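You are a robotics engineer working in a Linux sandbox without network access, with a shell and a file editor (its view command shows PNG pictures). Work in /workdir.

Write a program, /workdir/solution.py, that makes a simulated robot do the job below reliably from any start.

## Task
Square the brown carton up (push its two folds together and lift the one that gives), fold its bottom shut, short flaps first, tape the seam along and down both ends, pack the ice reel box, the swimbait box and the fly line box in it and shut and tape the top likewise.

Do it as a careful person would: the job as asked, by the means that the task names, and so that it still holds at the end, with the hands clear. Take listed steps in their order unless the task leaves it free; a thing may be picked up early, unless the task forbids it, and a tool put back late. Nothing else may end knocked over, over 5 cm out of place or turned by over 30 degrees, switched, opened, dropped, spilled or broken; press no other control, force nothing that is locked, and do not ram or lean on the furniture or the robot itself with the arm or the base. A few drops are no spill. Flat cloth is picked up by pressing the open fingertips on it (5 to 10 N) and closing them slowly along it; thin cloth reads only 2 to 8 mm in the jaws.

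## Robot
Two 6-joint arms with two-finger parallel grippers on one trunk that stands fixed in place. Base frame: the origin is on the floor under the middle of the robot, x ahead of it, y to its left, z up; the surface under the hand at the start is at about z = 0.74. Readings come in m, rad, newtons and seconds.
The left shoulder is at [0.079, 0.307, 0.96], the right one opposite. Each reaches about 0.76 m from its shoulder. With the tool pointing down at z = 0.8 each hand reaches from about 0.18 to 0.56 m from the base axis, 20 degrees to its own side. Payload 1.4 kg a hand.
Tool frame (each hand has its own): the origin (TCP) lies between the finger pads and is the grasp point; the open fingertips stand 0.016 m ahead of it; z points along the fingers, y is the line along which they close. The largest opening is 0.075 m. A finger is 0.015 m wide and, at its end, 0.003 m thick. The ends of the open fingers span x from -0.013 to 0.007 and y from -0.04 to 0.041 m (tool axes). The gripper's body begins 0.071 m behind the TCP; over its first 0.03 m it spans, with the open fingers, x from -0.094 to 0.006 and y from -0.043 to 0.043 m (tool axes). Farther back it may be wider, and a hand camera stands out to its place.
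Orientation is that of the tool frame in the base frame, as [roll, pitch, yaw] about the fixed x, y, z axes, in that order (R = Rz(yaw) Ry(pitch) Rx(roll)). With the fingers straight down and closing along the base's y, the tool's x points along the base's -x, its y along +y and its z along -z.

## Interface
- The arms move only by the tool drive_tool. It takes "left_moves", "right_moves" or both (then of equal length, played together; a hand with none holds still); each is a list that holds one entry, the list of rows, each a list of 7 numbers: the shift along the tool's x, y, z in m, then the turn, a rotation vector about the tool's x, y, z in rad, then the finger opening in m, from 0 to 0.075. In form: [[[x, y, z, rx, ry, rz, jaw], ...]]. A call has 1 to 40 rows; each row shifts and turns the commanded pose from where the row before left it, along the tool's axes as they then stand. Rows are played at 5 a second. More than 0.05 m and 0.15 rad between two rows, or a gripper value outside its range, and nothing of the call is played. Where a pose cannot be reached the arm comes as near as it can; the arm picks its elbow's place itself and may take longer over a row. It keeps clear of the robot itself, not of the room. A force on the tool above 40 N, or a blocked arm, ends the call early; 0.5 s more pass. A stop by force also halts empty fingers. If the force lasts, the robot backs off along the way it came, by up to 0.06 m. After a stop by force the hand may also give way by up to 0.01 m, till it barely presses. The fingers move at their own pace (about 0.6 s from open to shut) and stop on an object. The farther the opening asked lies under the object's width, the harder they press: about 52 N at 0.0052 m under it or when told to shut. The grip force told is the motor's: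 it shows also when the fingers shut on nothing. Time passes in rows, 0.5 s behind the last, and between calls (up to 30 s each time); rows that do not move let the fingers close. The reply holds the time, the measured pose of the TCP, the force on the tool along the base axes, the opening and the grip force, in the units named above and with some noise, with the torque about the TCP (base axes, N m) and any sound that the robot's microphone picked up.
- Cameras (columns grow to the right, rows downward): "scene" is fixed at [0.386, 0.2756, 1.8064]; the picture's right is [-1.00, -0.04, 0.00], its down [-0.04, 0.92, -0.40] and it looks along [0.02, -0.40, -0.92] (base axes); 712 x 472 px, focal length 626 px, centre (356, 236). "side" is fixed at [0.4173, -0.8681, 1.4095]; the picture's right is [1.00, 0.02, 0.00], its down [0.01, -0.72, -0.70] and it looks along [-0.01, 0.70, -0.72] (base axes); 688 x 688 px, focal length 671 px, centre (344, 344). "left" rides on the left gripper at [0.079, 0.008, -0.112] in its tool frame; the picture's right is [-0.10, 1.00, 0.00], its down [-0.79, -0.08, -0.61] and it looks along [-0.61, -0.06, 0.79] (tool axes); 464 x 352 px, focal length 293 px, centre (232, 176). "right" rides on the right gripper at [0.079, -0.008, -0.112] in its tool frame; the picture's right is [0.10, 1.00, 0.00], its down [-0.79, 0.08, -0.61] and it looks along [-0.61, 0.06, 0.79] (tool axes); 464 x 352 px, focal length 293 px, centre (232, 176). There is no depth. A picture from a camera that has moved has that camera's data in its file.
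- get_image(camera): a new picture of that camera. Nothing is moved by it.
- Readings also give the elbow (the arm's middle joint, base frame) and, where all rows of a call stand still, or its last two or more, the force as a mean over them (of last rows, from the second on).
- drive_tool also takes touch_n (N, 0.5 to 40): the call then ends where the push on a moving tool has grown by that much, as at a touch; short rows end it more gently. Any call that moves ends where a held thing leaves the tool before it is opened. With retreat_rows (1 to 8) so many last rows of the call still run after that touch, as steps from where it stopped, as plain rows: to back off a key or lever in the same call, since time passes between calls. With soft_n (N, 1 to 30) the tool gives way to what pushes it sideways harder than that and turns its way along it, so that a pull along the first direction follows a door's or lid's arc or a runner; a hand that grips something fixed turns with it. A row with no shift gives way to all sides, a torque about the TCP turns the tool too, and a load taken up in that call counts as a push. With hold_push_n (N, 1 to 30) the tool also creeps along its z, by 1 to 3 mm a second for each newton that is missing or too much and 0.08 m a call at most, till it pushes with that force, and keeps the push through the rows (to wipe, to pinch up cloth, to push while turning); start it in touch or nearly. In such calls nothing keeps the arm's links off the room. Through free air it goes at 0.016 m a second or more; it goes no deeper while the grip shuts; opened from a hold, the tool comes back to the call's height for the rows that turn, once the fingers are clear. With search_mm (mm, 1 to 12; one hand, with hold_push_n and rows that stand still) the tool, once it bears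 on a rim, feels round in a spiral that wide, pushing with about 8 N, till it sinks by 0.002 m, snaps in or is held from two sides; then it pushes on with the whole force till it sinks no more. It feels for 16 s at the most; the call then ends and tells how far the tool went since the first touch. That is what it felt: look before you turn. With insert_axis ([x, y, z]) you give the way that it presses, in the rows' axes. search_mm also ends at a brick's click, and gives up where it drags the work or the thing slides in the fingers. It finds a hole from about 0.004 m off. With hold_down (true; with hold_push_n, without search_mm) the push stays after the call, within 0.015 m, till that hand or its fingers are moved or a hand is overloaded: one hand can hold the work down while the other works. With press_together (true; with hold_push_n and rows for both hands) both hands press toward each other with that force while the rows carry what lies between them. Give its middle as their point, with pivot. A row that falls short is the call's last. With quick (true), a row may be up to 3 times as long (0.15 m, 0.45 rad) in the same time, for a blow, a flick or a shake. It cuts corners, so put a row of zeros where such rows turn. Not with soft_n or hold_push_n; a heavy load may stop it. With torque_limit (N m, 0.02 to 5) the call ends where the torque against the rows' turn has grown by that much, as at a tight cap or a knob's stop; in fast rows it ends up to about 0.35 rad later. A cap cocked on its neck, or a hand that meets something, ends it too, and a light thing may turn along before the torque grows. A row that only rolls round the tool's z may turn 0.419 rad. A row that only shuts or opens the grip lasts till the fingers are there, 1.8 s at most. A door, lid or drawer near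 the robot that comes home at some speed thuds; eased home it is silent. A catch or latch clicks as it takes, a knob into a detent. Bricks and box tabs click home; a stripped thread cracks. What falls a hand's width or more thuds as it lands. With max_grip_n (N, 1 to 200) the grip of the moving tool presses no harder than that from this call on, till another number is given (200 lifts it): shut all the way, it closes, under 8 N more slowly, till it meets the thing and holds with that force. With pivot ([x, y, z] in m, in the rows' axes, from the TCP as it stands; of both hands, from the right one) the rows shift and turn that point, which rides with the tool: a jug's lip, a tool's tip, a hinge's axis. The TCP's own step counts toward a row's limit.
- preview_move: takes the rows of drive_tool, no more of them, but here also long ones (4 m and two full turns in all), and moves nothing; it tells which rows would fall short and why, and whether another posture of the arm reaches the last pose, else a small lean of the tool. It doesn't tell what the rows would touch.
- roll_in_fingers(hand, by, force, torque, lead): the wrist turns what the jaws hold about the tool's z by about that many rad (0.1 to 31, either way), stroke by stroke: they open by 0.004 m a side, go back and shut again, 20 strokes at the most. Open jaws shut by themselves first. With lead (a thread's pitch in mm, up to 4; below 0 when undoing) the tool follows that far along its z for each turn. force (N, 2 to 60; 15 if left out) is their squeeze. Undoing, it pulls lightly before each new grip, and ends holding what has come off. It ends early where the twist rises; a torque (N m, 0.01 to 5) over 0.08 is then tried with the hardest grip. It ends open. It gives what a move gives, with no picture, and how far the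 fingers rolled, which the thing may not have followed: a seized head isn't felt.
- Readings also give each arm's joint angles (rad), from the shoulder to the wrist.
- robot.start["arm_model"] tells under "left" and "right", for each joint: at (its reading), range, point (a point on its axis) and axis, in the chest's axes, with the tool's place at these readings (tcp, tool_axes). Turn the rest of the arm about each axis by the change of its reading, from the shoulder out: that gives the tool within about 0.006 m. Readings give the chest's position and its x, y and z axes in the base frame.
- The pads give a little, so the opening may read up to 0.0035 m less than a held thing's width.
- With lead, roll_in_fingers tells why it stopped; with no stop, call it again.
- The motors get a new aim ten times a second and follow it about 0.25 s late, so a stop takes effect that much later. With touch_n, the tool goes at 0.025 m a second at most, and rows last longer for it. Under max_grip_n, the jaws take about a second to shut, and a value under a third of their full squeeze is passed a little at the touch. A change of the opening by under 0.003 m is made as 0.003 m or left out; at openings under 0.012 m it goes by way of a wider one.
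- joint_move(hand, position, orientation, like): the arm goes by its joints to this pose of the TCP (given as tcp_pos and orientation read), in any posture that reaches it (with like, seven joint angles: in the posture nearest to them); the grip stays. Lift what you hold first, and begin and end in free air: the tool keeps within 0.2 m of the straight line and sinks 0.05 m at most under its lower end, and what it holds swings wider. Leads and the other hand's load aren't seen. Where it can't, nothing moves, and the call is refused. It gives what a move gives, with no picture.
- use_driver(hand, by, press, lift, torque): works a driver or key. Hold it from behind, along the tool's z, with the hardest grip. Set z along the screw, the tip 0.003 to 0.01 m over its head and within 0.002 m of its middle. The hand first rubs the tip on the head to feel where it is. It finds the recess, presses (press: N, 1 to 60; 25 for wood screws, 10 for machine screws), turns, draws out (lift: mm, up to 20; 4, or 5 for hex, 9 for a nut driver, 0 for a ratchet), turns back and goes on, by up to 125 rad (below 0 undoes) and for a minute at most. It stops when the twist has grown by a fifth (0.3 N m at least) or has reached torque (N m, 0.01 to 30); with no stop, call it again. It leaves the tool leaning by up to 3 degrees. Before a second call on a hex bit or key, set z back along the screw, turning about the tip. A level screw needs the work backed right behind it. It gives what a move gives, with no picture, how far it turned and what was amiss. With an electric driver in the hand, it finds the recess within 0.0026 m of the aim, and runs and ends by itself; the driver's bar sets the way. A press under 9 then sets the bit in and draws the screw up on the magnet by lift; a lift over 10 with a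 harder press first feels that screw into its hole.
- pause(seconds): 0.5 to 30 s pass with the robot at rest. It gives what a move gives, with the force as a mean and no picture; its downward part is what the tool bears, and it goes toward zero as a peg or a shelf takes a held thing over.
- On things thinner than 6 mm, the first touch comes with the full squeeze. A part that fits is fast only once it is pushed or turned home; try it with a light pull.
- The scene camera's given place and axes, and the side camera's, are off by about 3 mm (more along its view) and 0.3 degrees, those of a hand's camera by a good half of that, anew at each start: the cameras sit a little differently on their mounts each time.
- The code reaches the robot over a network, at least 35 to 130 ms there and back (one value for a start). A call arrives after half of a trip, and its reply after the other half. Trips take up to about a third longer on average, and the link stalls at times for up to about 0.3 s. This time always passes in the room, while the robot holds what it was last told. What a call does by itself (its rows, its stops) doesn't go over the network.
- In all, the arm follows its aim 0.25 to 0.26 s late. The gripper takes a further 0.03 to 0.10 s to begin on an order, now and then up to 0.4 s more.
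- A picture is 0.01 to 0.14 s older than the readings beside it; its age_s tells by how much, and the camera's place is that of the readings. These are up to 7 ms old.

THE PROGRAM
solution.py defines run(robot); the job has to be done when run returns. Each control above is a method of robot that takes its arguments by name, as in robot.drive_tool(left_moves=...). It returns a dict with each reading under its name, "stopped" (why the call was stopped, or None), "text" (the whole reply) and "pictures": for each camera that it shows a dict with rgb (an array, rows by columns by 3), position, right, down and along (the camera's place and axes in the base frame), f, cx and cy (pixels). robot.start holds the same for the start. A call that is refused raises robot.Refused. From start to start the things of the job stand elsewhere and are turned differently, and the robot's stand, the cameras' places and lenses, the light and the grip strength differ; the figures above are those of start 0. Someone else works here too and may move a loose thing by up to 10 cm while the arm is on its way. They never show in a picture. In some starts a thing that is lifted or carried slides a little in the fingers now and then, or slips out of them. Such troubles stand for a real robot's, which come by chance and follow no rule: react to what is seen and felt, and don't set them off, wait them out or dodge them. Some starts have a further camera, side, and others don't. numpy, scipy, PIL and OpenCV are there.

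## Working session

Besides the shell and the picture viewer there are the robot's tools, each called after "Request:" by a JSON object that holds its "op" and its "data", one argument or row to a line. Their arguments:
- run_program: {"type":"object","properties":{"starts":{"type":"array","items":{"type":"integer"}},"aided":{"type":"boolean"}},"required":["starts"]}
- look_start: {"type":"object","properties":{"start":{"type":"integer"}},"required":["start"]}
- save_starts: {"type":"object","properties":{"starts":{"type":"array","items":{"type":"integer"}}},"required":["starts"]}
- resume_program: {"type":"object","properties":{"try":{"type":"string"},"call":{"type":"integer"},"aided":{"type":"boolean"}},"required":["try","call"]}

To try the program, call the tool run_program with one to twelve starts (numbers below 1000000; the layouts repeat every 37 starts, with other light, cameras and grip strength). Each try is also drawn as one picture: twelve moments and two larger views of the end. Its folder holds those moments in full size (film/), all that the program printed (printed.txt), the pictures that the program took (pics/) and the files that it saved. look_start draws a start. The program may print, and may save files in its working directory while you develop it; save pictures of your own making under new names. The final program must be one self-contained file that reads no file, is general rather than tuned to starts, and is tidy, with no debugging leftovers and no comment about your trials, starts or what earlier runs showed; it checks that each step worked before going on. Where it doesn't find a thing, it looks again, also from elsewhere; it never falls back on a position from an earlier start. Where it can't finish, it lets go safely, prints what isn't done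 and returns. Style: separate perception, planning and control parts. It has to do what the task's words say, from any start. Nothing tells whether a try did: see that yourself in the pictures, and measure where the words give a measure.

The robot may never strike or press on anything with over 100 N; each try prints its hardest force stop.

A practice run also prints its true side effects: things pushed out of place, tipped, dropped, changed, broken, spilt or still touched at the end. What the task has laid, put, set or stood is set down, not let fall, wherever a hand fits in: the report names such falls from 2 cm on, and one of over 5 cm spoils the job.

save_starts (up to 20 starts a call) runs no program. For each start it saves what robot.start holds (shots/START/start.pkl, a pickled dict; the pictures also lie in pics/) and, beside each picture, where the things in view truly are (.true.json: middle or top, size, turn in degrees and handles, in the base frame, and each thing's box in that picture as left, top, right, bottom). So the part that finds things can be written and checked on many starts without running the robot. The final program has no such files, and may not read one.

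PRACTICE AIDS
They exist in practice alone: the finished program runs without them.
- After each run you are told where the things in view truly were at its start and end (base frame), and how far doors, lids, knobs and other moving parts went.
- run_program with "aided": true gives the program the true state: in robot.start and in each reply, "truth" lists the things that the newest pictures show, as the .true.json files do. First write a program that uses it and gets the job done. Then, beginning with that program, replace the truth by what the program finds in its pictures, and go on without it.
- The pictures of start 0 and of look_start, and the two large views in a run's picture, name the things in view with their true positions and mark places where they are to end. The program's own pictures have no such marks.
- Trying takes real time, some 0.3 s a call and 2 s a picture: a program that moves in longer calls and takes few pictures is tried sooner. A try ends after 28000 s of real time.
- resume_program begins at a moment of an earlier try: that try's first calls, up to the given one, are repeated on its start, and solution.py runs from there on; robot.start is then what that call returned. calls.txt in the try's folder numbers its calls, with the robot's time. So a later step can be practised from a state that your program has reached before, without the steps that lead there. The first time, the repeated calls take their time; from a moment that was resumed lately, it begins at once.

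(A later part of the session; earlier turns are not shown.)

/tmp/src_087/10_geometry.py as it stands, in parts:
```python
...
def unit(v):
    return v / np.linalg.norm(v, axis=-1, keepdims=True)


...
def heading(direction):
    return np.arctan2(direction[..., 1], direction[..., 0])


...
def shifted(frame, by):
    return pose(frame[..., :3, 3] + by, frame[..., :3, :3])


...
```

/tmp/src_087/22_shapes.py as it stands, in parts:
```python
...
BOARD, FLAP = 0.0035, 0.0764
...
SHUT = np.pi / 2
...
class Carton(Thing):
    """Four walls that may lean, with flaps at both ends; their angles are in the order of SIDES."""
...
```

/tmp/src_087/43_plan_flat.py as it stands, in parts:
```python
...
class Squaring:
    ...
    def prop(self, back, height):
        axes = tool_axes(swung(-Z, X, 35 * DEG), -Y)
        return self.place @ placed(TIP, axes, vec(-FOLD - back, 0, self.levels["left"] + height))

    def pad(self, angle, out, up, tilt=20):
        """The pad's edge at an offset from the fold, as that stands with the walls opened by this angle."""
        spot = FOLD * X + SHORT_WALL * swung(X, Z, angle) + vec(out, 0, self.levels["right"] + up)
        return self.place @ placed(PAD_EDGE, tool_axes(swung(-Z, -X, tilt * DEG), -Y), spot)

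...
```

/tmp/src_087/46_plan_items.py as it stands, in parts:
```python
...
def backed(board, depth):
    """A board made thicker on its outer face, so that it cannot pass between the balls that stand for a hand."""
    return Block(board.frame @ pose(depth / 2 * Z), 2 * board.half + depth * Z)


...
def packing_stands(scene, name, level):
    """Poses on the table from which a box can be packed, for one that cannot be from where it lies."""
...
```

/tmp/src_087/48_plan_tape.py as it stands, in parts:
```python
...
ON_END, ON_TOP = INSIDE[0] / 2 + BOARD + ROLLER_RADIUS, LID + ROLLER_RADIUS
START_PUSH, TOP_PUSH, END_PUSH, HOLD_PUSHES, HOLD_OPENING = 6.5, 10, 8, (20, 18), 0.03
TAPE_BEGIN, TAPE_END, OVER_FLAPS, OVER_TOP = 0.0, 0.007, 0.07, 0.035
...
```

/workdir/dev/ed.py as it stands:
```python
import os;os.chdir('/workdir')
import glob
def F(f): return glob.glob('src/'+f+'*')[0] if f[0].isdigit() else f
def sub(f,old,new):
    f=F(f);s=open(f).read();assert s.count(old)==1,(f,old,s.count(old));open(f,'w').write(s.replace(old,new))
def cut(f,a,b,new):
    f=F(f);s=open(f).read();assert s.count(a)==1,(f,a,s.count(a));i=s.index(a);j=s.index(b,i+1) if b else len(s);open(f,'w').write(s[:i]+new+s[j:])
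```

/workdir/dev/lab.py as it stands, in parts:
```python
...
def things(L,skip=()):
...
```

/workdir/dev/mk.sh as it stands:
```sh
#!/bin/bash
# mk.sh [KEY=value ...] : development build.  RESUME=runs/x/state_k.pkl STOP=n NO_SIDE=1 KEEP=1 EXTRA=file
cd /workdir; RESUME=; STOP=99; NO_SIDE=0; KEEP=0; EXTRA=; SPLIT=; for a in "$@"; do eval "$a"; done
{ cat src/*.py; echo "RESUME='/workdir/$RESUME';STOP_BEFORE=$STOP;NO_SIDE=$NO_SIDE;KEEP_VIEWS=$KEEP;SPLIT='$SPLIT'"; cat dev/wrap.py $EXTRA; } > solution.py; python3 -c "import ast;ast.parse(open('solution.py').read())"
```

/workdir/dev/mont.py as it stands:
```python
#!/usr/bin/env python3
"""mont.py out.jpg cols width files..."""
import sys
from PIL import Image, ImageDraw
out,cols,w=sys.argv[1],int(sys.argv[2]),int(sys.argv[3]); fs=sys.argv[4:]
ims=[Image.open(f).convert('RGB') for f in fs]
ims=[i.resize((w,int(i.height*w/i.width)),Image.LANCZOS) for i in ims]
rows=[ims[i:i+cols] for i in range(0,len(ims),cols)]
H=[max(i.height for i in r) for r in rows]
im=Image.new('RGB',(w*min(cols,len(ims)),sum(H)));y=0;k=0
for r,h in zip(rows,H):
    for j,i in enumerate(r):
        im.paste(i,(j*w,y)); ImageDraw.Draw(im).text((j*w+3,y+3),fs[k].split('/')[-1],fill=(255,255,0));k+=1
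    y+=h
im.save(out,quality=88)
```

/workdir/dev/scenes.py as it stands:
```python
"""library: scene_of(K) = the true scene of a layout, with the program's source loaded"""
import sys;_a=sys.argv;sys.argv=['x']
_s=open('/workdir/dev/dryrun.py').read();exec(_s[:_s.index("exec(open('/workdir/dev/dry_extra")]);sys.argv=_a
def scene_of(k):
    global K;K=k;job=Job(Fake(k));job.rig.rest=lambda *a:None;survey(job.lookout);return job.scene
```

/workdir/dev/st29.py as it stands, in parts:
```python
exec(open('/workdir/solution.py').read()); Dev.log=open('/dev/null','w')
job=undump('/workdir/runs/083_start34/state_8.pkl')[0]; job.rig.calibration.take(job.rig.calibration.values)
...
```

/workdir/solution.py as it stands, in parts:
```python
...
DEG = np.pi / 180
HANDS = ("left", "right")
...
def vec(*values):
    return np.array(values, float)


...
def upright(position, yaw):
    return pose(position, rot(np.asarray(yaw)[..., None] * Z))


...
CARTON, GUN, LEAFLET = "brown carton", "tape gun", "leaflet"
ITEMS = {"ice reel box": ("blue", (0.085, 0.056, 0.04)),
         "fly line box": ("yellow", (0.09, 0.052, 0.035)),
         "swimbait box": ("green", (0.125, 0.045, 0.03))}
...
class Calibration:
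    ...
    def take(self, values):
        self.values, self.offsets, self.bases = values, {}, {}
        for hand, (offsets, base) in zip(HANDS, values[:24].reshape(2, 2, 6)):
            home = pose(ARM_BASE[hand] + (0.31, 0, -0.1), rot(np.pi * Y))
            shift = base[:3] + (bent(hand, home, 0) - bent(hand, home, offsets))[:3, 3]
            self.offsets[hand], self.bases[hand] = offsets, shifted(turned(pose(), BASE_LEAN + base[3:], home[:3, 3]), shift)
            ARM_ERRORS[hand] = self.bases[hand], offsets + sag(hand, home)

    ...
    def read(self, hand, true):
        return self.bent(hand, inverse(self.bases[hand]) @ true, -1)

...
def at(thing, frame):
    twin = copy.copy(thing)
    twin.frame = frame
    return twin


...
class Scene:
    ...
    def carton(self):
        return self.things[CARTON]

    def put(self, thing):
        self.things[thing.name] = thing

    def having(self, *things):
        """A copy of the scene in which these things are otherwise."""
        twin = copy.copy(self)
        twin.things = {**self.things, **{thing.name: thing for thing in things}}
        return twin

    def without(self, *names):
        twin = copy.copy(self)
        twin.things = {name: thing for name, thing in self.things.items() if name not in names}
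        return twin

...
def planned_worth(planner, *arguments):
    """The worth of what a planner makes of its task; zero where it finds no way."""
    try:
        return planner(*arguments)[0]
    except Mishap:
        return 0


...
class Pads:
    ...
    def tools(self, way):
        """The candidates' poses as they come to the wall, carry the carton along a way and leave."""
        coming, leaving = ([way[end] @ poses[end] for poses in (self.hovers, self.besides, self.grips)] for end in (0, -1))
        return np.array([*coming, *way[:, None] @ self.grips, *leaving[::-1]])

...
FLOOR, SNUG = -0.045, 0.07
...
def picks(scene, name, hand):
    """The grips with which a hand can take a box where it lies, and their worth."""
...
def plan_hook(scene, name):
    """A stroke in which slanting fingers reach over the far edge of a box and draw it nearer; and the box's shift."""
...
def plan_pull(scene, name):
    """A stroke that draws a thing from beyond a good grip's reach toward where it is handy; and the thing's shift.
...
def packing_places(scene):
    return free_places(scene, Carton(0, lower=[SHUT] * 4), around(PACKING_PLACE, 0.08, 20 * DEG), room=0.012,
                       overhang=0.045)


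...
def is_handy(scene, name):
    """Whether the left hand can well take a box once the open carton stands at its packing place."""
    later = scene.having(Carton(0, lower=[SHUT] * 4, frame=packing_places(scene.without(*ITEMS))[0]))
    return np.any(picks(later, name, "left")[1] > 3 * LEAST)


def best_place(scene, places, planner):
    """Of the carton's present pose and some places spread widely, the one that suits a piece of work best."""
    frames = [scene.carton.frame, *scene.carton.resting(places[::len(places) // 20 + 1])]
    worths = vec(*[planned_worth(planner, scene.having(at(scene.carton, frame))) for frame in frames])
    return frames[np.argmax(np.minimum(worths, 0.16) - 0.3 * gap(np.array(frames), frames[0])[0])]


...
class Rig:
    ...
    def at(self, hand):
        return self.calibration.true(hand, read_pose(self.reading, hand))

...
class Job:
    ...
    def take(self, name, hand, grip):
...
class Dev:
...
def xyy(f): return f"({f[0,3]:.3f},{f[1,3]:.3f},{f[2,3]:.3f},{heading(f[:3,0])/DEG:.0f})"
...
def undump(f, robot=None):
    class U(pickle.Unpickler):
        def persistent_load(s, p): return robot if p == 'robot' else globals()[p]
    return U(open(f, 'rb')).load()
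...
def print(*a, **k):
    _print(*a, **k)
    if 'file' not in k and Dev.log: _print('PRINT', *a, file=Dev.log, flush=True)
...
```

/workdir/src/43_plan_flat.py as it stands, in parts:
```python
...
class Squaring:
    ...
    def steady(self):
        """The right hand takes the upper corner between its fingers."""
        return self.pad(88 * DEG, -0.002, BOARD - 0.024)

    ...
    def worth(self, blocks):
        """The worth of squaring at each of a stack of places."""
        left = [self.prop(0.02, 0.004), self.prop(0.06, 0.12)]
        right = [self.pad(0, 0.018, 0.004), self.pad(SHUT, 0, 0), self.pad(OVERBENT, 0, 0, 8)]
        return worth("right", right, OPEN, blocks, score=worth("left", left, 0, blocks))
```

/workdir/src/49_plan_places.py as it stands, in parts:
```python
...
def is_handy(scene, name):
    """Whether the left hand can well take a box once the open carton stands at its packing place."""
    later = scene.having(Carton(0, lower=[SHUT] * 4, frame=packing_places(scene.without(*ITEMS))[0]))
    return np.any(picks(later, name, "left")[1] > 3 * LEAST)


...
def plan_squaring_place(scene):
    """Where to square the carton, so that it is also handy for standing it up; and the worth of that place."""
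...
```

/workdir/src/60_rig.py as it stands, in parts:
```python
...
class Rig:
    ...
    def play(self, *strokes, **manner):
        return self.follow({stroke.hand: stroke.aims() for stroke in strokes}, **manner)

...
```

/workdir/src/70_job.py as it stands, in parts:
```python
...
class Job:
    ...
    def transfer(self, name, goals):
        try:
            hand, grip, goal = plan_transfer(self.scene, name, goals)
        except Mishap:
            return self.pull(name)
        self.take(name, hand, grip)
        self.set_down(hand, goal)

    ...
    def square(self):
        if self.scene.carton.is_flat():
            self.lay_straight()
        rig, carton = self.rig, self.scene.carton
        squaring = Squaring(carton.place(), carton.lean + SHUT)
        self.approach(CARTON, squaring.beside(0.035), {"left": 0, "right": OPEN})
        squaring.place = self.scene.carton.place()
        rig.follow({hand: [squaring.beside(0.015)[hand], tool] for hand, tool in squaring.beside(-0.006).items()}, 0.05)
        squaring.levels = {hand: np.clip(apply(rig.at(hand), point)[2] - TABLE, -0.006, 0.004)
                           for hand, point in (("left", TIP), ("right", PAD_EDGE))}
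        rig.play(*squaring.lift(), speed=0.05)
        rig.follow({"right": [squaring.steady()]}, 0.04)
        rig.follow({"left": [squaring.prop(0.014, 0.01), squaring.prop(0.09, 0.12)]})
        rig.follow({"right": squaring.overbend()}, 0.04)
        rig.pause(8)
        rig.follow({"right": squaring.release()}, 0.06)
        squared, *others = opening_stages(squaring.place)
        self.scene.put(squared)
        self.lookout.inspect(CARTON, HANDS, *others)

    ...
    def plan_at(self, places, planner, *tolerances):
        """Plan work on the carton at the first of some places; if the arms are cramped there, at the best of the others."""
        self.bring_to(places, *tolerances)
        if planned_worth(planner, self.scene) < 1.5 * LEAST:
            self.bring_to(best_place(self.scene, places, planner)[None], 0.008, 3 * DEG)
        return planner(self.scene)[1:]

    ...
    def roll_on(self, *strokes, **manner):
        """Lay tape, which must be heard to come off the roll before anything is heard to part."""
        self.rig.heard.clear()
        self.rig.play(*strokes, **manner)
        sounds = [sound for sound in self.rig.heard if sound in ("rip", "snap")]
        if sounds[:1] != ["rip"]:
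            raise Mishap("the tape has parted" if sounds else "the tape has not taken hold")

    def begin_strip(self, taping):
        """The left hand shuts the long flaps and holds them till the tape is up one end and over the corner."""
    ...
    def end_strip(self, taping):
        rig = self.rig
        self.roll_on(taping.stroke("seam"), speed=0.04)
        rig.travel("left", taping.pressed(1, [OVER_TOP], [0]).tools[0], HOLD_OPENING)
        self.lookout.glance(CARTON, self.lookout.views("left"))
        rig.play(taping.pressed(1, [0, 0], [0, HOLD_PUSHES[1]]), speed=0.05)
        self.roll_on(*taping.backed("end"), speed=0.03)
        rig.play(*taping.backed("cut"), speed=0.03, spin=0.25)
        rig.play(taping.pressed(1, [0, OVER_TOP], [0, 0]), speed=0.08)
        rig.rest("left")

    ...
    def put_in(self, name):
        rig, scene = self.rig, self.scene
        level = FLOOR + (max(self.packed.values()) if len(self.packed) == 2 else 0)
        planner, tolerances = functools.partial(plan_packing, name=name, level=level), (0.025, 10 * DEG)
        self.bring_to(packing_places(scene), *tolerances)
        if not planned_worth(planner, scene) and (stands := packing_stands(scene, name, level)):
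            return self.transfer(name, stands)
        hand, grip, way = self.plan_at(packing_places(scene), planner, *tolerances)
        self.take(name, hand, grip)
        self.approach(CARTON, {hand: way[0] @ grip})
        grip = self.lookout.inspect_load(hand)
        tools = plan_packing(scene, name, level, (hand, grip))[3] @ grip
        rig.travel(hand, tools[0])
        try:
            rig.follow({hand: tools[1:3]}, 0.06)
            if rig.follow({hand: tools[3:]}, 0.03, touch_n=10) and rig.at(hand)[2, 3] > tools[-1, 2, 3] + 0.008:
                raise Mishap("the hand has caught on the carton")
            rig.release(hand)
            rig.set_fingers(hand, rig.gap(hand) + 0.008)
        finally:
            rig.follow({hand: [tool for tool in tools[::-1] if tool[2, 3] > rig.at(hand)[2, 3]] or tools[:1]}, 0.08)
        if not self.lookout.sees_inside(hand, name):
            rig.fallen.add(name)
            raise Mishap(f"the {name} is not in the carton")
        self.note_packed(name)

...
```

```bash
cd /workdir && awk '/===== 8/{f=1} /===== 9/{f=0} f' runs/089_start24/log.txt | grep "PRINT\|MOVED\|LOC .* box\|take\|set_down\|pull" | grep -v travel | sed 's/ w8. b .* @/ @/' | cut -c1-150 | head -20; cat > dev/st30.py <<'EOF'
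exec(open('/workdir/solution.py').read()); Dev.log=open('/dev/null','w')
job=undump('/workdir/runs/089_start24/state_9.pkl')[0]; job.rig.calibration.take(job.rig.calibration.values)
s=job.scene; n='ice reel box'
print('carton',xyy(s.carton.frame),'want',xyy(packing_places(s)[0]),xyy(packing_places(s.without(*ITEMS))[0]), ITEMS)
for m in ITEMS: print(m,xyy(s.things[m].frame),[ (len(picks(s,m,h)[1]), picks(s,m,h)[1].max(initial=0).round(2)) for h in HANDS], is_handy(s,m))
s.put(at(s.things[n],upright(vec(.389,.241,.76),142*DEG)))
for m in [n]: print(m,xyy(s.things[m].frame),[ (len(picks(s,m,h)[1]), picks(s,m,h)[1].max(initial=0).round(2)) for h in HANDS], is_handy(s,m))
try: st,w=plan_hook(s,n); print('hook',w,st.tools[:,:3,3],st.tools[0,:3,2])
except Mishap as e: print(e)
st,w=plan_pull(s,n); print('pull',w,st.tools[:,:3,3],st.tools[0,:3,2])
pl=functools.partial(plan_packing,name=n,level=FLOOR); b=best_place(s,packing_places(s),pl); print('best',xyy(b),planned_worth(pl,s.having(at(s.carton,b))))
EOF
python3 dev/st30.py; python3 dev/mont.py v/a.jpg 2 600 $(ls runs/089_start24/pics/*scene.png | tail -1) $(ls runs/089_start24/pics/*left.png | tail -1)
```

```text
[362 649s] LOC ice reel box (0.414,0.221,0.760,143) ['sc', 'si'] err[-2.4 -1.1  0. ] +0.4d tilt0 
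[362 649s] LOC fly line box (0.364,0.348,0.757,9) ['sc', 'si'] err[-1.9 -0.2  0.5] -0.3d tilt0 
[362 649s] LOC swimbait box (0.523,0.295,0.755,167) ['sc', 'si'] err[-1.4 -0.8  0. ] -0.3d tilt0 
carton (0.364,0.084,0.792,136) want (0.355,0.075,0.792,-44) (0.355,0.075,0.792,-44) {'ice reel box': ('blue', (0.085, 0.056, 0.04)), 'fly line box': ('yellow', (0.09, 0.052, 0.035)), 'swimbait box': ('green', (0.125, 0.045, 0.03))}
ice reel box (0.414,0.221,0.760,143) [(0, np.float64(0.0)), (0, np.float64(0.0))] True
fly line box (0.364,0.348,0.757,9) [(76, np.float64(0.4)), (0, np.float64(0.0))] True
swimbait box (0.523,0.295,0.755,167) [(46, np.float64(0.4)), (0, np.float64(0.0))] True
ice reel box (0.389,0.241,0.760,142) [(0, np.float64(0.0)), (0, np.float64(0.0))] True
there is no place to draw the ice reel box to
pull [0.05 0.   0.  ] [[0.373 0.244 0.826]
 [0.373 0.244 0.796]
 [0.373 0.244 0.796]
 [0.373 0.244 0.796]
 [0.39  0.244 0.796]
 [0.407 0.244 0.796]
 [0.423 0.244 0.796]
 [0.423 0.244 0.796]
 [0.423 0.244 0.796]
 [0.423 0.244 0.826]] [ 0.059 -0.337 -0.94 ]
best (0.335,0.055,0.792,-64) 0.14769162997214202
```

View /workdir/v/a.jpg

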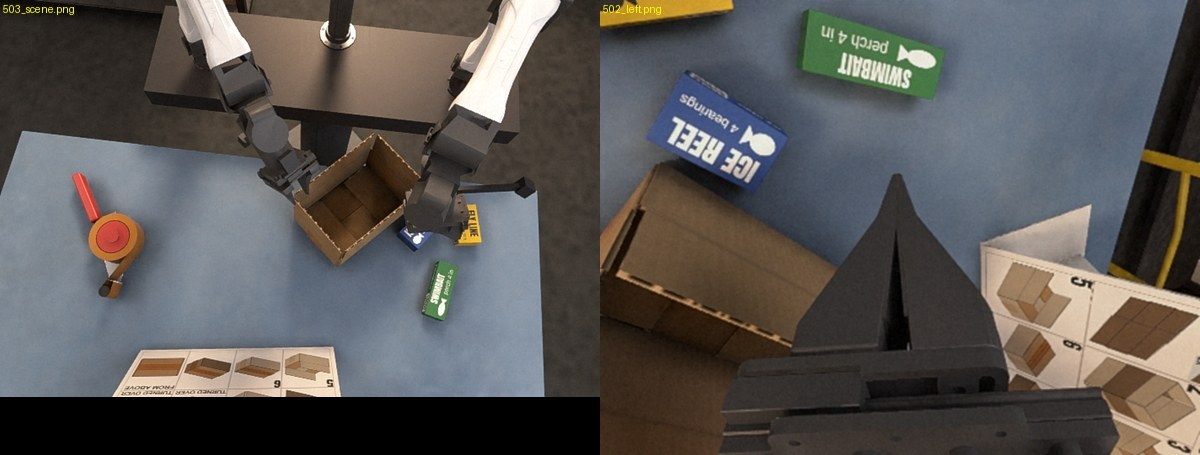

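```bash
cd /workdir && for f in runs/08[139]_start*/log.txt; do echo -n "${f:5:11} "; grep "square:" $f | grep -v travel | sed -n '2,5p' | sed -E 's/.*\| r\[[^]]*\] e(\[[^]]*\]) ([0-9.]+d) F(\[[^]]*\]).* (w[0-9]+).*/e\1 F\3 \4/; s/.*\| l\[.*//' | tr -s ' ' | tr '\n' '|'; echo; done | tr -d '.'
```

```text
081_start10 e[-2 -6 -1] F[-2 -3 0] w85|e[-0 7 18] F[ 0 -4 29] w88||e[ -9 -10 12] F[ 1 -3 19] w135|
081_start20 e[-5 -6 1] F[-1 -3 7] w86|e[ 7 21 22] F[ 0 0 24] w97||e[-7 -5 15] F[ 1 -4 22] w135|
081_start31 e[-6 -7 1] F[-2 -2 -0] w85|e[-2 11 20] F[ 0 -1 26] w92||
081_start7/ e[-2 -5 0] F[-1 -2 6] w89|e[ 4 22 21] F[ 1 1 25] w100||e[ -6 -14 13] F[ 1 -4 23] w135|
081_start8/ e[-3 -5 0] F[-2 -2 4] w87|e[ 4 20 22] F[ 1 1 24] w98||e[-9 -8 13] F[ 0 -4 19] w135|
081_start9/ e[-4 -6 -1] F[-2 -2 2] w87|e[ 4 20 21] F[ 0 1 24] w97||e[-8 -7 12] F[ 0 -4 18] w135|
083_start11 e[-1 -4 -1] F[-1 -3 0] w87|e[ 6 19 21] F[ 0 -0 23] w96||e[-7 -6 11] F[-0 -2 15] w135|
083_start12 e[-2 -7 -1] F[-1 -2 3] w86|e[ 2 14 19] F[ 0 -1 26] w94||e[-5 -8 12] F[ 1 -4 20] w135|
083_start14 e[-4 -6 1] F[-2 -2 -0] w87|e[ 3 18 22] F[ 0 0 25] w97||e[-8 -9 12] F[ 0 -4 17] w135|
083_start15 e[-4 -4 1] F[-1 -2 4] w89|e[ 7 21 22] F[ 1 0 24] w100||e[ -9 -10 14] F[ 1 -6 20] w135|
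083_start16 e[-1 -0 2] F[-1 -0 -0] w2|e[-1 -0 3] F[-0 0 1] w2||e[-0 -2 2] F[-2 -1 1] w2|
083_start17 e[-2 -6 0] F[-1 -2 5] w87|e[ 5 21 22] F[ 1 -0 25] w98||e[ -6 -11 13] F[ 0 -4 24] w135|
083_start28 e[-3 -4 0] F[-1 -2 2] w88|e[ 4 21 23] F[-0 1 24] w98||e[ -9 -11 12] F[ 0 -4 21] w135|
083_start34 e[-3 -7 -1] F[-2 -2 2] w86|e[ 1 17 20] F[ 1 -0 25] w96||e[-7 -7 11] F[-0 -3 20] w135|
089_start18 e[-3 -5 -1] F[-1 -2 1] w86|e[ 2 17 22] F[ 0 -0 25] w95||e[-7 -7 10] F[-1 -4 16] w135|
089_start21 e[-4 -6 -1] F[-1 -3 1] w86|e[ 2 15 20] F[ 0 -1 27] w94||e[-7 -6 12] F[ 1 -4 22] w135|
089_start22 e[-3 -4 -0] F[-1 -2 2] w88|e[ 4 20 22] F[ 1 0 24] w97||e[ -9 -10 12] F[ 1 -4 20] w135|
089_start23 e[-4 -6 -0] F[-1 -2 0] w87|e[ 3 17 22] F[ 0 0 25] w95||
089_start24 e[-3 -6 -1] F[-2 -2 1] w88|e[ 3 20 21] F[ 1 1 23] w99||e[-8 -9 9] F[-1 -3 15] w135|
089_start25 e[ 1 -5 1] F[-2 -3 3] w88|e[ 8 21 24] F[ 0 2 26] w99||e[ -1 -11 14] F[ 1 -5 23] w135|
089_start26 e[-4 -6 -0] F[-2 -2 2] w87|e[ 2 19 21] F[ 1 -0 26] w97||e[-9 -8 11] F[ 0 -4 19] w135|
089_start27 e[-4 -6 0] F[-3 -2 2] w86|e[ 7 19 21] F[ 1 1 25] w97||e[-9 -6 14] F[ 1 -4 22] w135|
```

```bash
cd /workdir && awk '/===== 7/{f=1} /===== 8/{f=0} f' runs/089_start18/log.txt | grep "PRINT\|TAPE\|heard\|LOAD\|begin_strip\|end_strip\|roll_on\|FLAPS" | grep -v travel | sed -E 's/ e\[[^]]*\] [0-9.]+d//g; s/ @.*//' | cut -c1-200 | head -60
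```

```text
[280 511s] LOAD tape gun [-0.045 -0.018 -0.009] [ 0.319  0.    -0.948] err[ 3.9 -0.9  3.5] handle[ 6.4 -1.9  2.1] 
[286 521s] begin_strip:2968 | l[ 0.352 -0.134  0.973] F[-0.  0.  0.] g74 w87 b 89 89 48 47 t -0 -0 2 1?
[287 522s] begin_strip:2968 | l[ 0.35  -0.133  0.955] F[ 0. -0.  5.] g60 f1:bbf-0 f1:fbf-2 w87 b 89 89 58 59 t -0 -0 2 1?
[288 524s] begin_strip:2968 | l[ 0.348 -0.13   0.929] F[-0. -1.  8.] g41 f1:bbf-3 f1:fbf-4 w87 b 90 90 85 85 t -0 -0 2 1?
[289 527s] begin_strip:2968 | l[ 0.347 -0.127  0.912] F[ 0.  0. 19.] g30 f3:bbf-4 f4:rbf-6 f0:fbf-4 f7:rw+0 w87 b 90 90 90 90 t -0 -0 2 1?
[293 533s]    ! ['heard: rip, rip']
[293 533s] roll_on:2957 | r[ 0.522 -0.283  1.09 ] F[ 3. -3. -4.] g22 H14:fbf-2 H14:lbf-5 H18:lw-7 held[-5. -6. -0.] roller[113.  -5.  35.] true[120.  -0.  40.] w87 b 90 90 90 90 t -0 -0 2 1?
[297 543s]    ! ['heard: rip, rip, rip, rip']
[297 543s] roll_on:2957 | r[ 0.439 -0.209  1.114] F[ 1. -2.  6.] g22 H19:bbf-5 H18:fbf-6 H18:lbf-2 held[-6. -4.  2.] roller[37. -3. 58.] true[40.  3. 63.] w87 b 90 90 90 90 t -0 -0 2 1?
[298 546s] begin_strip:2978 | l[ 0.352 -0.132  1.001] F[ 0.  0. -0.] g30 w87 b 90 90 90 90 t -0 -0 2 1?
[303 561s]    ! ['heard: rip, rip, rip, rip']
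[304 563s] roll_on:2957 | r[ 0.236 -0.007  1.051] F[ 0.  1. -3.] g22 H21:bbf+2 H21:rbf+2 held[-4. -1.  2.] roller[-139.    1.   38.] true[-140.    4.   41.] w87 b 90 90 90 90 t -0? -0 2 1?
[309 573s] end_strip:2987 | l[ 0.49  -0.184  0.914] F[-1. -0. 18.] g30 f0:fbf-5 f4:lbf-6 w87 b 90 90 90 90 t -0 -0 2 1?
[310 577s]    ! ['heard: rip']
[310 577s] roll_on:2957 | r[ 0.245 -0.03   1.011] F[-5.  4. -3.] g22 H17:bbf+0 H16:rbf-5 H21:rw-13 held[-8. -1.  2.] | l[ 0.48  -0.185  0.913] F[-1. -0. 19.] g30 f0:fbf-5 f4:lbf-5 roller[-110.  -16.  
[311 582s]    ! ['heard: snap']
[311 582s] end_strip:2989 | r[ 0.258 -0.034  1.061] F[ 0. -1. -4.] g22 held[-3.  1.  2.] | l[ 0.487 -0.185  0.914] F[ 1. -1. 18.] g30 f0:fbf-5 f4:lbf-3 roller[-160.    2.   15.] true[-165.    3.   17.
[312 585s] end_strip:2990 | l[ 0.492 -0.187  0.964] F[-0.  0. -2.] g30 w87 b 90 90 90 90 t -0 -0 2 1?
[329 618s] TAPE [0.45 0.5  0.53 0.54 0.63 0.63 0.64 0.63 0.64 0.63 0.27 0.26 0.27 0.73 0.41 0.02]
[353 659s] LOAD tape gun [-0.044 -0.017 -0.009] [ 0.332  0.001 -0.943] err[ 3.9 -2.1  3.9] handle[ 6.4 -2.9  3.4] 
[359 667s] begin_strip:2968 | l[ 0.358 -0.134  0.972] F[1. 1. 0.] g74 w87 b 90 90 90 90 t -0? -0 1 -2
[360 669s] begin_strip:2968 | l[ 0.351 -0.124  0.936] F[-1.  0.  1.] g59 w87 b 90 90 90 90 t -0? -0 1 -2
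[361 671s] begin_strip:2968 | l[ 0.353 -0.127  0.925] F[ 0. -0.  8.] g39 f1:bbf-4 f1:rbf+0 f1:fbf-3 w87 b 90 90 90 90 t -0? -0 1 -2
[362 674s] begin_strip:2968 | l[ 0.354 -0.127  0.912] F[ 0. -0. 19.] g30 f3:bbf-4 f4:rbf-6 f0:fbf-4 f7:rw+0 w87 b 90 90 90 90 t -0? -0 1 -2
[366 680s]    ! ['heard: rip, rip']
[366 680s] roll_on:2957 | r[ 0.533 -0.276  1.09 ] F[ 3. -2. -5.] g22 H14:fbf-1 H14:lbf-6 H18:lw-8 held[-5. -6.  1.] roller[113.  -4.  36.] true[119.   2.  40.] w87 b 90 90 90 90 t -0? -0 1 -1
[370 690s]    ! ['heard: rip, rip, rip, rip']
[370 690s] roll_on:2957 | r[ 0.456 -0.207  1.113] F[ 2. -2.  8.] g22 H19:bbf-6 H18:fbf-6 H18:lbf-2 held[-7. -5.  3.] roller[39. -2. 57.] true[45.  5. 63.] w87 b 90 90 90 90 t -0 -0 1 -1?
[371 693s] begin_strip:2978 | l[ 0.357 -0.13   1.   ] F[-0.  1. -1.] g30 w87 b 90 90 90 90 t -0 -0 1 -1?
[376 708s]    ! ['heard: rip, rip, rip, rip']
[377 711s] roll_on:2957 | r[ 0.239 -0.012  1.051] F[ 0. -0. -4.] g22 H21:bbf+1 H21:rbf+2 H21:rw+2 held[-5. -1.  4.] roller[-139.    4.   38.] true[-141.    7.   40.] w87 b 90 90 90 90 t -0? -0 0 -1?
[382 720s] end_strip:2987 | l[ 0.5   -0.181  0.914] F[-1.  0. 17.] g30 f0:fbf-5 f4:lbf-5 w87 b 90 90 90 90 t -0 -0 0 -1?
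[383 724s]    ! ['heard: rip']
[383 724s] roll_on:2957 | r[ 0.251 -0.03   1.009] F[-6.  3. -3.] g22 H17:bbf+1 H16:rbf-4 H21:rw-13 held[-9. -0.  5.] | l[ 0.49  -0.181  0.913] F[-1.  0. 19.] g30 f0:fbf-5 f4:lbf-5 roller[-112.  -13.  
[384 730s]    ! ['heard: snap']
[384 730s] end_strip:2989 | r[ 0.265 -0.035  1.06 ] F[-0. -0. -6.] g22 held[-4.  1.  4.] | l[ 0.496 -0.182  0.915] F[-1.  0. 16.] g30 f4:fbf-5 f4:lbf-3 roller[-161.    4.   15.] true[-166.    7.   17.
[385 732s] end_strip:2990 | l[ 0.501 -0.183  0.964] F[-0. -0. -1.] g30 w87 b 90 90 90 90 t -0 -0 1 -1?
[403 767s] TAPE [0.47 0.51 0.52 0.58 0.57 0.61 0.65 0.63 0.62 0.59 0.23 0.2  0.2  0.73 0.39 0.03]
[427 806s] LOAD tape gun [-0.046 -0.017 -0.01 ] [ 0.335 -0.    -0.942] err[ 3.  -2.5  5.5] handle[ 5.5 -3.   5.7] 
[433 815s] begin_strip:2968 | l[ 0.359 -0.135  0.973] F[ 0.  1. -1.] g75 w87 b 90 90 90 90 t -0? -0 1 -2
[434 817s] begin_strip:2968 | l[ 0.352 -0.125  0.937] F[ 0. -0.  1.] g60 w87 b 90 90 90 90 t -0? -0 1 -2
[435 819s] begin_strip:2968 | l[ 0.353 -0.128  0.925] F[0. 0. 7.] g40 f1:bbf-4 f1:rbf+0 f1:fbf-3 w87 b 90 90 90 90 t -0? -0 1 -2
[436 821s] begin_strip:2968 | l[ 0.354 -0.129  0.912] F[ 0. -1. 18.] g30 f0:bbf-4 f4:rbf-6 f0:fbf-5 f7:rw+1 w87 b 90 90 90 90 t -0? -0 1 -2
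[440 827s]    ! ['heard: rip, rip']
[440 827s] roll_on:2957 | r[ 0.531 -0.276  1.093] F[ 2. -3. -5.] g22 H14:fbf-3 H14:lbf-5 H18:lw-8 held[-5. -6.  4.] roller[111.  -5.  37.] true[117.   4.  40.] w87 b 90 90 90 90 t -0? -0 1 -1
[444 838s]    ! ['heard: rip, rip, rip, rip']
[444 838s] roll_on:2957 | r[ 0.445 -0.205  1.116] F[ 1. -2.  8.] g22 H19:bbf-5 H18:fbf-5 H18:lbf-0 held[-7. -5.  5.] roller[36. -3. 58.] true[42.  7. 64.] w87 b 90 90 90 90 t -0 -0 0 -1?
[445 841s] begin_strip:2978 | l[ 0.36  -0.132  1.   ] F[ 1. -0. -0.] g30 w87 b 90 90 90 90 t -0 -0 0 -1?
[450 856s]    ! ['heard: rip, rip, rip, rip']
[451 858s] roll_on:2957 | r[ 0.236 -0.01   1.052] F[ 0. -0. -3.] g22 held[-5. -1.  7.] roller[-142.   -1.   37.] true[-143.    7.   39.] w87 b 90 90 90 90 t -0? -0 0 -1?
[456 868s] end_strip:2987 | l[ 0.498 -0.183  0.913] F[ 0. -1. 18.] g30 f0:fbf-6 f4:lbf-7 w87 b 90 90 90 90 t -0 -0 0 -1?
[457 872s]    ! ['heard: rip, rip']
[457 872s] roll_on:2957 | r[ 0.248 -0.029  1.012] F[-4.  4. -3.] g22 H17:bbf-0 H16:rbf-5 H21:rw-12 held[-9. -1.  6.] | l[ 0.488 -0.183  0.913] F[ 1. -1. 19.] g30 f0:fbf-5 f4:lbf-5 roller[-113.  -16.  
[458 877s]    ! ['heard: snap']
[458 877s] end_strip:2989 | r[ 0.261 -0.033  1.063] F[-0.  0. -4.] g22 held[-5.  1.  6.] | l[ 0.495 -0.183  0.914] F[-0.  1. 16.] g30 f0:fbf-5 f4:lbf-4 roller[-164.    0.   17.] true[-168.    8.   18.
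[459 880s] end_strip:2990 | l[ 0.5   -0.185  0.964] F[-0. -1. -1.] g30 w87 b 90 90 90 90 t -0 -0 1 -1?
[475 912s] TAPE [0.45 0.49 0.52 0.55 0.58 0.61 0.65 0.64 0.66 0.6  0.26 0.24 0.23 0.72 0.7  0.7 ]
```

```bash
cd /workdir && cat src/48_plan_tape.py && for f in runs/08[59]_start*/log.txt; do grep -B1 "roll_on.*| l\[" $f | grep -v "^--" | sed -E "s/.*heard: ([a-z, ]*).*/\1/; s/.*roll_on[^F]*F(\[[^]]*\]).*(roller\[[^]]*\] *(true\[[^]]*\])?).*/F\1 \2/; s/.*end_strip.*/none/" | tr -s ' ' | tr -d '.' | paste - - | sed "s/^/${f:9:7} /"; done
```

```text
# ----------------------------------------------------------------------------------------------
# Planning: taping. The roller goes up the end wall at +x, along the seam and down the other end wall.
# It presses only on the faces and rounds the corners freely; the left hand holds the carton meanwhile
# ----------------------------------------------------------------------------------------------

ON_END, ON_TOP = INSIDE[0] / 2 + BOARD + ROLLER_RADIUS, LID + ROLLER_RADIUS
START_PUSH, TOP_PUSH, END_PUSH, HOLD_PUSHES, HOLD_OPENING = 6.5, 10, 8, (20, 18), 0.03
TAPE_BEGIN, TAPE_END, OVER_FLAPS, OVER_TOP = 0.0, 0.007, 0.07, 0.035


def roller_legs(first, last):
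    """The roller's x and z, the gun's slope in degrees and the push along x and z; first and last are slopes.

    The tape parts if the roller takes hold again far from where it left off, so the corners are rounded closely.
    """
    return {
        "start": [(ON_END + 0.03, TAPE_BEGIN, first, 0, 0), (ON_END, TAPE_BEGIN, first, 0, 0),
                  (ON_END, TAPE_BEGIN, first, -START_PUSH, 0), (ON_END, 0.042, first, -START_PUSH, 0)],
        "corner": [(ON_END, 0.042, first, 0, 0), (0.134, 0.058, first, 0, 0), (0.129, 0.072, -86, 0, 0),
                   (0.105, 0.072, -82, 0, 0), (0.103, ON_TOP, -82, 0, 0), (0.103, ON_TOP, -82, 0, -TOP_PUSH),
                   (0.04, ON_TOP, -78, -1, -TOP_PUSH)],
        "seam": [(-0.03, ON_TOP, -65, -1, -TOP_PUSH), (-0.102, ON_TOP, -50, -1, -TOP_PUSH),
                 (-0.102, ON_TOP, -50, -1, 0), (-0.112, 0.07, -48, 0, 0), (-0.136, 0.068, last, 0, 0),
                 (-0.138, 0.041, last, 0, 0)],
        "end": [(-ON_END, 0.041, last, 0, 0), (-ON_END, 0.041, last, END_PUSH, 0),
                (-ON_END, TAPE_END, last, END_PUSH, -1)],
        "cut": [(-ON_END, TAPE_END, -48, END_PUSH, 0), (-ON_END - 0.005, TAPE_END - 0.002, -60, END_PUSH, 0),
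                (-ON_END - 0.005, TAPE_END - 0.002, -60, 0, 0), (-ON_END - 0.035, TAPE_END + 0.01, -60, 0, 0)],
    }


def roller_stroke(carton, grip, leg):
    x, z, slope, *push = np.array(leg, float).T
    ahead, up = swung(X, Z, slope * DEG), swung(Z, -X, slope * DEG)
    guns = placed(ROLLER, np.stack([ahead, up, cross(ahead, up)], axis=-1), np.column_stack([x, 0 * x, z]))
    forces = np.column_stack([push[0], 0 * x, push[1]]) @ carton.frame[:3, :3].T
    return Stroke("right", carton.frame @ guns @ grip, forces, apply(inverse(grip), ROLLER))


class Hold:
    """Candidate poses, in the carton's frame, in which the left fingertips lie on a spot of its shut top."""

    def __init__(self, scene, axes, spots, opening, hover, costs=0):
        self.points = np.where(axes[:, 2:, 0] > 0, TIP_HEEL, TIP_TOE)
        self.grips = placed(self.points, axes, spots + LID * Z)
        tools = scene.carton.frame @ self.grips
        score = worth("left", [tools, shifted(tools, hover * Z)], opening, scene.blocks(CARTON, GUN))
        balls = arm_balls("left", tools, opening)
        body = clearance(balls[:, PALM.start:], [scene.carton.folded(range(4), SHUT).hull()])
        self.score = np.minimum(score, PER_METRE * (body - 0.004)) - costs
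        self.good = np.argsort(-self.score)[:np.clip(np.sum(self.score > 0), 1, 250)]
        self.balls = balls[self.good]

    def beside(self, other_arm):
        """The worth, pose and touching point of the best candidate, given all that the other arm sweeps."""
        score = np.minimum(self.score[self.good], apart(self.balls, other_arm))
        score += 0.05 * self.score[self.good]
        return score.max(), self.grips[self.good[score.argmax()]], self.points[self.good[score.argmax()]]


def seam_hold(scene):
    """The open fingers stand astride the seam, so that each closes one long flap."""
    tilt, camera, along = grid(np.arange(0, 71, 5) * DEG, vec(-1, 1), vec(-0.075, -0.06, -0.045))
    axes = tool_axes(swung(-Z, X, tilt), camera[:, None] * swung(X, Z, tilt))
    return Hold(scene, axes, along[:, None] * X, 0.05, OVER_FLAPS)


def top_hold(scene):
    """Both fingertips press on the top, so that the carton does not slide away from the roller."""
    tilt, azimuth, camera, x, y = grid(np.arange(10, 71, 10) * DEG, np.arange(0, 360, 15) * DEG, vec(-1, 1),
                                       vec(-0.03, 0, 0.03, 0.06), vec(0, 0.03, 0.05))
    axes = tool_axes(swung(-Z, swung(X, Y, azimuth), tilt), camera[:, None] * swung(swung(X, Y, azimuth), Z, tilt))
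    return Hold(scene, axes, np.column_stack([x, y, 0 * x]), HOLD_OPENING, OVER_TOP, 0.4 * y + 0.3 * np.abs(x))


class Taping:
    """The grip on the gun, its slopes at both ends and the left hand's two holds, for the carton as it stands."""

    def __init__(self, scene, grips=None):
        self.scene, self.load = scene, scene.things[GUN].load
        self.blocks = scene.blocks(CARTON, GUN) + [TABLE_BLOCK]
        grips = gun_grip(np.ones(3), np.full(3, -0.045), vec(0, 10, 20) * DEG) if grips is None else grips
        holds, plans = (seam_hold(scene), top_hold(scene)), []
        for grip in grips:
            start = max((self.rated(grip, first, 0, ["start", "corner"], holds[0]) for first in (-86, -92, -100)),
                        key=lambda plan: plan[0])
            end = max((self.rated(grip, 0, last, ["end", "cut"], holds[1]) for last in (-40, -35, -30)),
                      key=lambda plan: plan[0] + 0.003 * plan[2])
            rest = self.rated(grip, 0, end[2], ["seam"])[0]
            plans.append((min(start[0], end[0], rest) + 0.05 * (start[0] + end[0]), grip, start, end))
        self.worth, self.grip, start, end = plans[best(vec(*[plan[0] for plan in plans]), "tape the seam")]
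        self.legs, self.holds = roller_legs(start[1], end[2]), (start[3], end[3])

    def rated(self, grip, first, last, names, hold=None):
        legs = roller_legs(first, last)
        tools = roller_stroke(self.scene.carton, grip, sum((legs[name] for name in names), [])).tools
        score = worth("right", tools[:, None], 0.022, self.blocks, self.load(grip))[0]
        if hold is None or score < LEAST:
            return score, first, last, None
        swept = arm_balls("right", tools[[0, len(tools) // 2, -1]], 0.022, self.load(grip)[::2])
        held, *touch = hold.beside(swept[:, PALM.start:].reshape(-1, 4))
        return min(score, held), first, last, touch

    def stroke(self, name):
        return roller_stroke(self.scene.carton, self.grip, self.legs[name])

    def pressed(self, index, heights, pushes):
        """A stroke of the left hand through some heights over one of its holds."""
        grip, point = self.holds[index]
        tools = shifted(self.scene.carton.frame @ grip, vec(*heights)[:, None] * Z)
        return Stroke("left", tools, -vec(*pushes)[:, None] * Z, point)

    def backed(self, name):
        """A leg down the far end, with the hold that takes up most of the roller's sideways push."""
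        roller = self.stroke(name)
        hold = self.pressed(1, [0] * len(roller.tools), [HOLD_PUSHES[1]] * len(roller.tools))
        hold.forces = hold.forces - 0.65 * roller.forces * (1, 1, 0)
        return roller, hold

    def left_over_top(self, index, tool):
        """How far the left fingertips of a tool at this pose are over the shut carton's top."""
        return apply(inverse(self.scene.carton.frame) @ tool, self.holds[index][1])[2] - LID


def plan_taping(scene):
    taping = Taping(scene)
    return taping.worth, taping


start28 rip, rip	F[-6 3 -2] roller[-116 -15 5] true[-120 2 10]
start18 rip	F[-5 4 -3] roller[-110 -16 4] true[-115 -3 8]
start18 rip	F[-6 3 -3] roller[-112 -13 2] true[-118 2 5]
start18 rip, rip	F[-4 4 -3] roller[-113 -16 4] true[-119 1 8]
start18 rip, rip	F[-5 4 -3] roller[-120 -10 2] true[-124 0 5]
start21 rip, rip	F[-5 3 -3] roller[-112 -16 6] true[-119 -5 7]
start21 rip, rip	F[-6 3 -3] roller[-117 -11 3] true[-125 -3 3]
start22 rip, rip	F[-5 4 -2] roller[-111 -10 9] true[-120 3 11]
start22 rip, rip	F[-5 4 -2] roller[-117 -12 3] true[-126 3 5]
start23 rip, rip	F[-5 4 -2] roller[-115 -12 5] true[-120 -3 6]
start23 rip, rip	F[-5 4 -2] roller[-121 -6 2] true[-129 0 3]
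start24 rip, rip	F[-3 3 -3] roller[-110 -18 2] true[-119 -3 7]
start25 rip, rip	F[-4 1 -3] roller[-113 -21 2] true[-116 -6 5]
start25 rip, rip	F[-6 4 -2] roller[-121 -9 2] true[-125 -1 5]
start26 rip, rip	F[-4 6 -3] roller[-120 -7 4] true[-128 4 6]
start26 rip, rip	F[-3 3 -3] roller[-123 -10 4] true[-128 -0 6]
start27 rip, rip	F[-4 3 -4] roller[-113 -11 6] true[-118 -4 6]
start27 rip, rip	F[-6 5 -3] roller[-122 -6 3] true[-129 -2 1]
```

```bash
cd /workdir && python3 - <<'EOF'
exec(open('/workdir/dev/ed.py').read())
sub('49','''    later = scene.having(Carton(0, lower=[SHUT] * 4, frame=packing_places(scene.without(*ITEMS))[0]))
''','''    place = packing_places(scene.without(*ITEMS))[0]
    nearer = 0.02 * unit((scene.things[name].frame - place)[:3, 3] * (1, 1, 0))
    later = scene.having(Carton(0, lower=[SHUT] * 4, frame=shifted(place, nearer)))
''')
sub('49','once the open carton stands at its packing place','once the open carton stands at its packing place, or a little nearer')
cut('70','        planner, tolerances = functools.partial(plan_packing','        self.take(name, hand, grip)\n        self.approach','''        try:
            hand, grip, way = self.plan_at(packing_places(scene), functools.partial(plan_packing, name=name, level=level),
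                                           0.025, 10 * DEG)
        except NoWay:
            return self.transfer(name, packing_stands(scene, name, level))
''')
sub('43','return self.pad(88 * DEG, -0.002, BOARD - 0.024)','return self.pad(88 * DEG, -0.002, BOARD - 0.016)')
sub('43','"""The right hand takes the upper corner between its fingers."""','"""The pad bears down on the upper corner, so that the carton stays put without the left hand."""')
sub('43','self.prop(0.06, 0.12)]','self.prop(0.13, 0.13)]')
sub('70','squaring.prop(0.09, 0.12)','squaring.prop(0.13, 0.13)')
sub('48','''        "cut": [''','''        "again": [(-ON_END, 0.025, last, END_PUSH, 0), (-ON_END, 0.025, last, END_PUSH + 2, 0),
                  (-ON_END, TAPE_END - 0.005, last, END_PUSH + 2, -1)],
        "cut": [''')
sub('70','''        """Lay tape, which must be heard to come off the roll before anything is heard to part."""''','''        """Lay tape, which must be heard to come off the roll before it is heard to part. Gives how often it rips."""''')
sub('70','''if sounds else "the tape has not taken hold")
''','''if sounds else "the tape has not taken hold")
        return sounds.count("rip")
''')
sub('70','''        self.roll_on(*taping.backed("end"), speed=0.03)
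''','''        if self.roll_on(*taping.backed("end"), speed=0.03) < 2:
            rig.play(*taping.backed("again"), speed=0.03)
''')
EOF
cat > dev/st30.py <<'EOF'
exec(open('/workdir/dev/scenes.py').read())
for k in (0,13,19,31,26):
    s=scene_of(k); p,w=plan_squaring_place(s.without(*ITEMS)); print(k,p[:2,3].round(3),round(heading(p[:3,0])/DEG),round(w,2))
EOF
bash dev/mk.sh; python3 dev/st30.py; for f in runs/089_start*/log.txt; do grep -B1 "roll_on" $f | grep heard | sed -E "s/.*heard: ([a-z, ]*).*/\1/" | awk -F, '{printf "%d ", NF}'; echo; done; grep -A8 "PRINT trying again: the tape gun has slipped" runs/089_start23/log.txt | cut -c1-200 | grep -v "  fit"; grep -B3 "PRINT trying again: the tape gun has slipped" runs/089_start23/log.txt | cut -c1-200
```

```text
0 [ 0.41 -0.06] -101 0.23
13 [ 0.38 -0.06] -105 0.02
19 [ 0.41 -0.06] -101 0.23
31 [ 0.41 -0.06] -101 0.23
26 [ 0.41 -0.06] -101 0.23
2 4 4 1 2 4 4 1 2 4 4 2 2 3 4 2 
2 3 4 2 2 3 4 2 
2 4 4 2 2 3 4 2 
2 4 4 2 2 3 4 2 
2 3 4 2 
2 4 4 2 2 3 4 2 
2 4 4 2 2 3 4 2 
2 4 4 2 2 3 4 2 
PRINT trying again: the tape gun has slipped out of the fingers
[277 486s] withdraw:2378 | l[0.336 0.029 0.957] e[ 0. -0. -0.] 0.0d F[-0. -0. -0.] g0 | r[ 0.488 -0.536  0.939] e[-0. -0. -0.] 0.1d F[-0. -0. -0.] g0 w87 b 91 89 48 43 t -0 -0 2 0 @0.475,-0.124,0.866 
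[278 489s] clear_hands:2627>travel | l[0.291 0.396 1.12 ] e[ 1. -1.  0.] 0.3d F[-0.  0.  1.] g0 
[279 492s] clear_hands:2627>travel | r[ 0.134 -0.487  1.04 ] e[ 1. -1. -1.] 0.6d F[ 0.  0. -0.] g0 
[281 492s] LOC brown carton (0.425,-0.184,0.867,-37) ['sc', 'si'] err[-0.6 -1.1  1. ] +0.2d lean-2.6 up[92. 94. 48. 44.]  w87? b 91? 89 48? 43 t -0? -0? 2? 0 @0.475,-0.124,0.866 y143 t90
[285 497s] inspect_flaps:2521>travel | r[ 0.418 -0.304  1.086] e[-1.  0.  0.] 0.5d F[-1.  1. -1.] g0 
[274 479s] fingers right 21.8mm 57.2N
[275 481s] take_gun:2894 | r[ 0.42  -0.541  0.791] e[-7. -4. -8.] 2.9d F[-0. -0. -5.] g22 held[ 0. -3.  2.] w87 b 91 89 48 43 t -0 -0 2 0 @0.475,-0.124,0.866 y143 t90
[276 485s]    ! ['stopped in row 14 (right hand): the held thing left the tool; the commanded pose is now the measured one']
PRINT trying again: the tape gun has slipped out of the fingers
```

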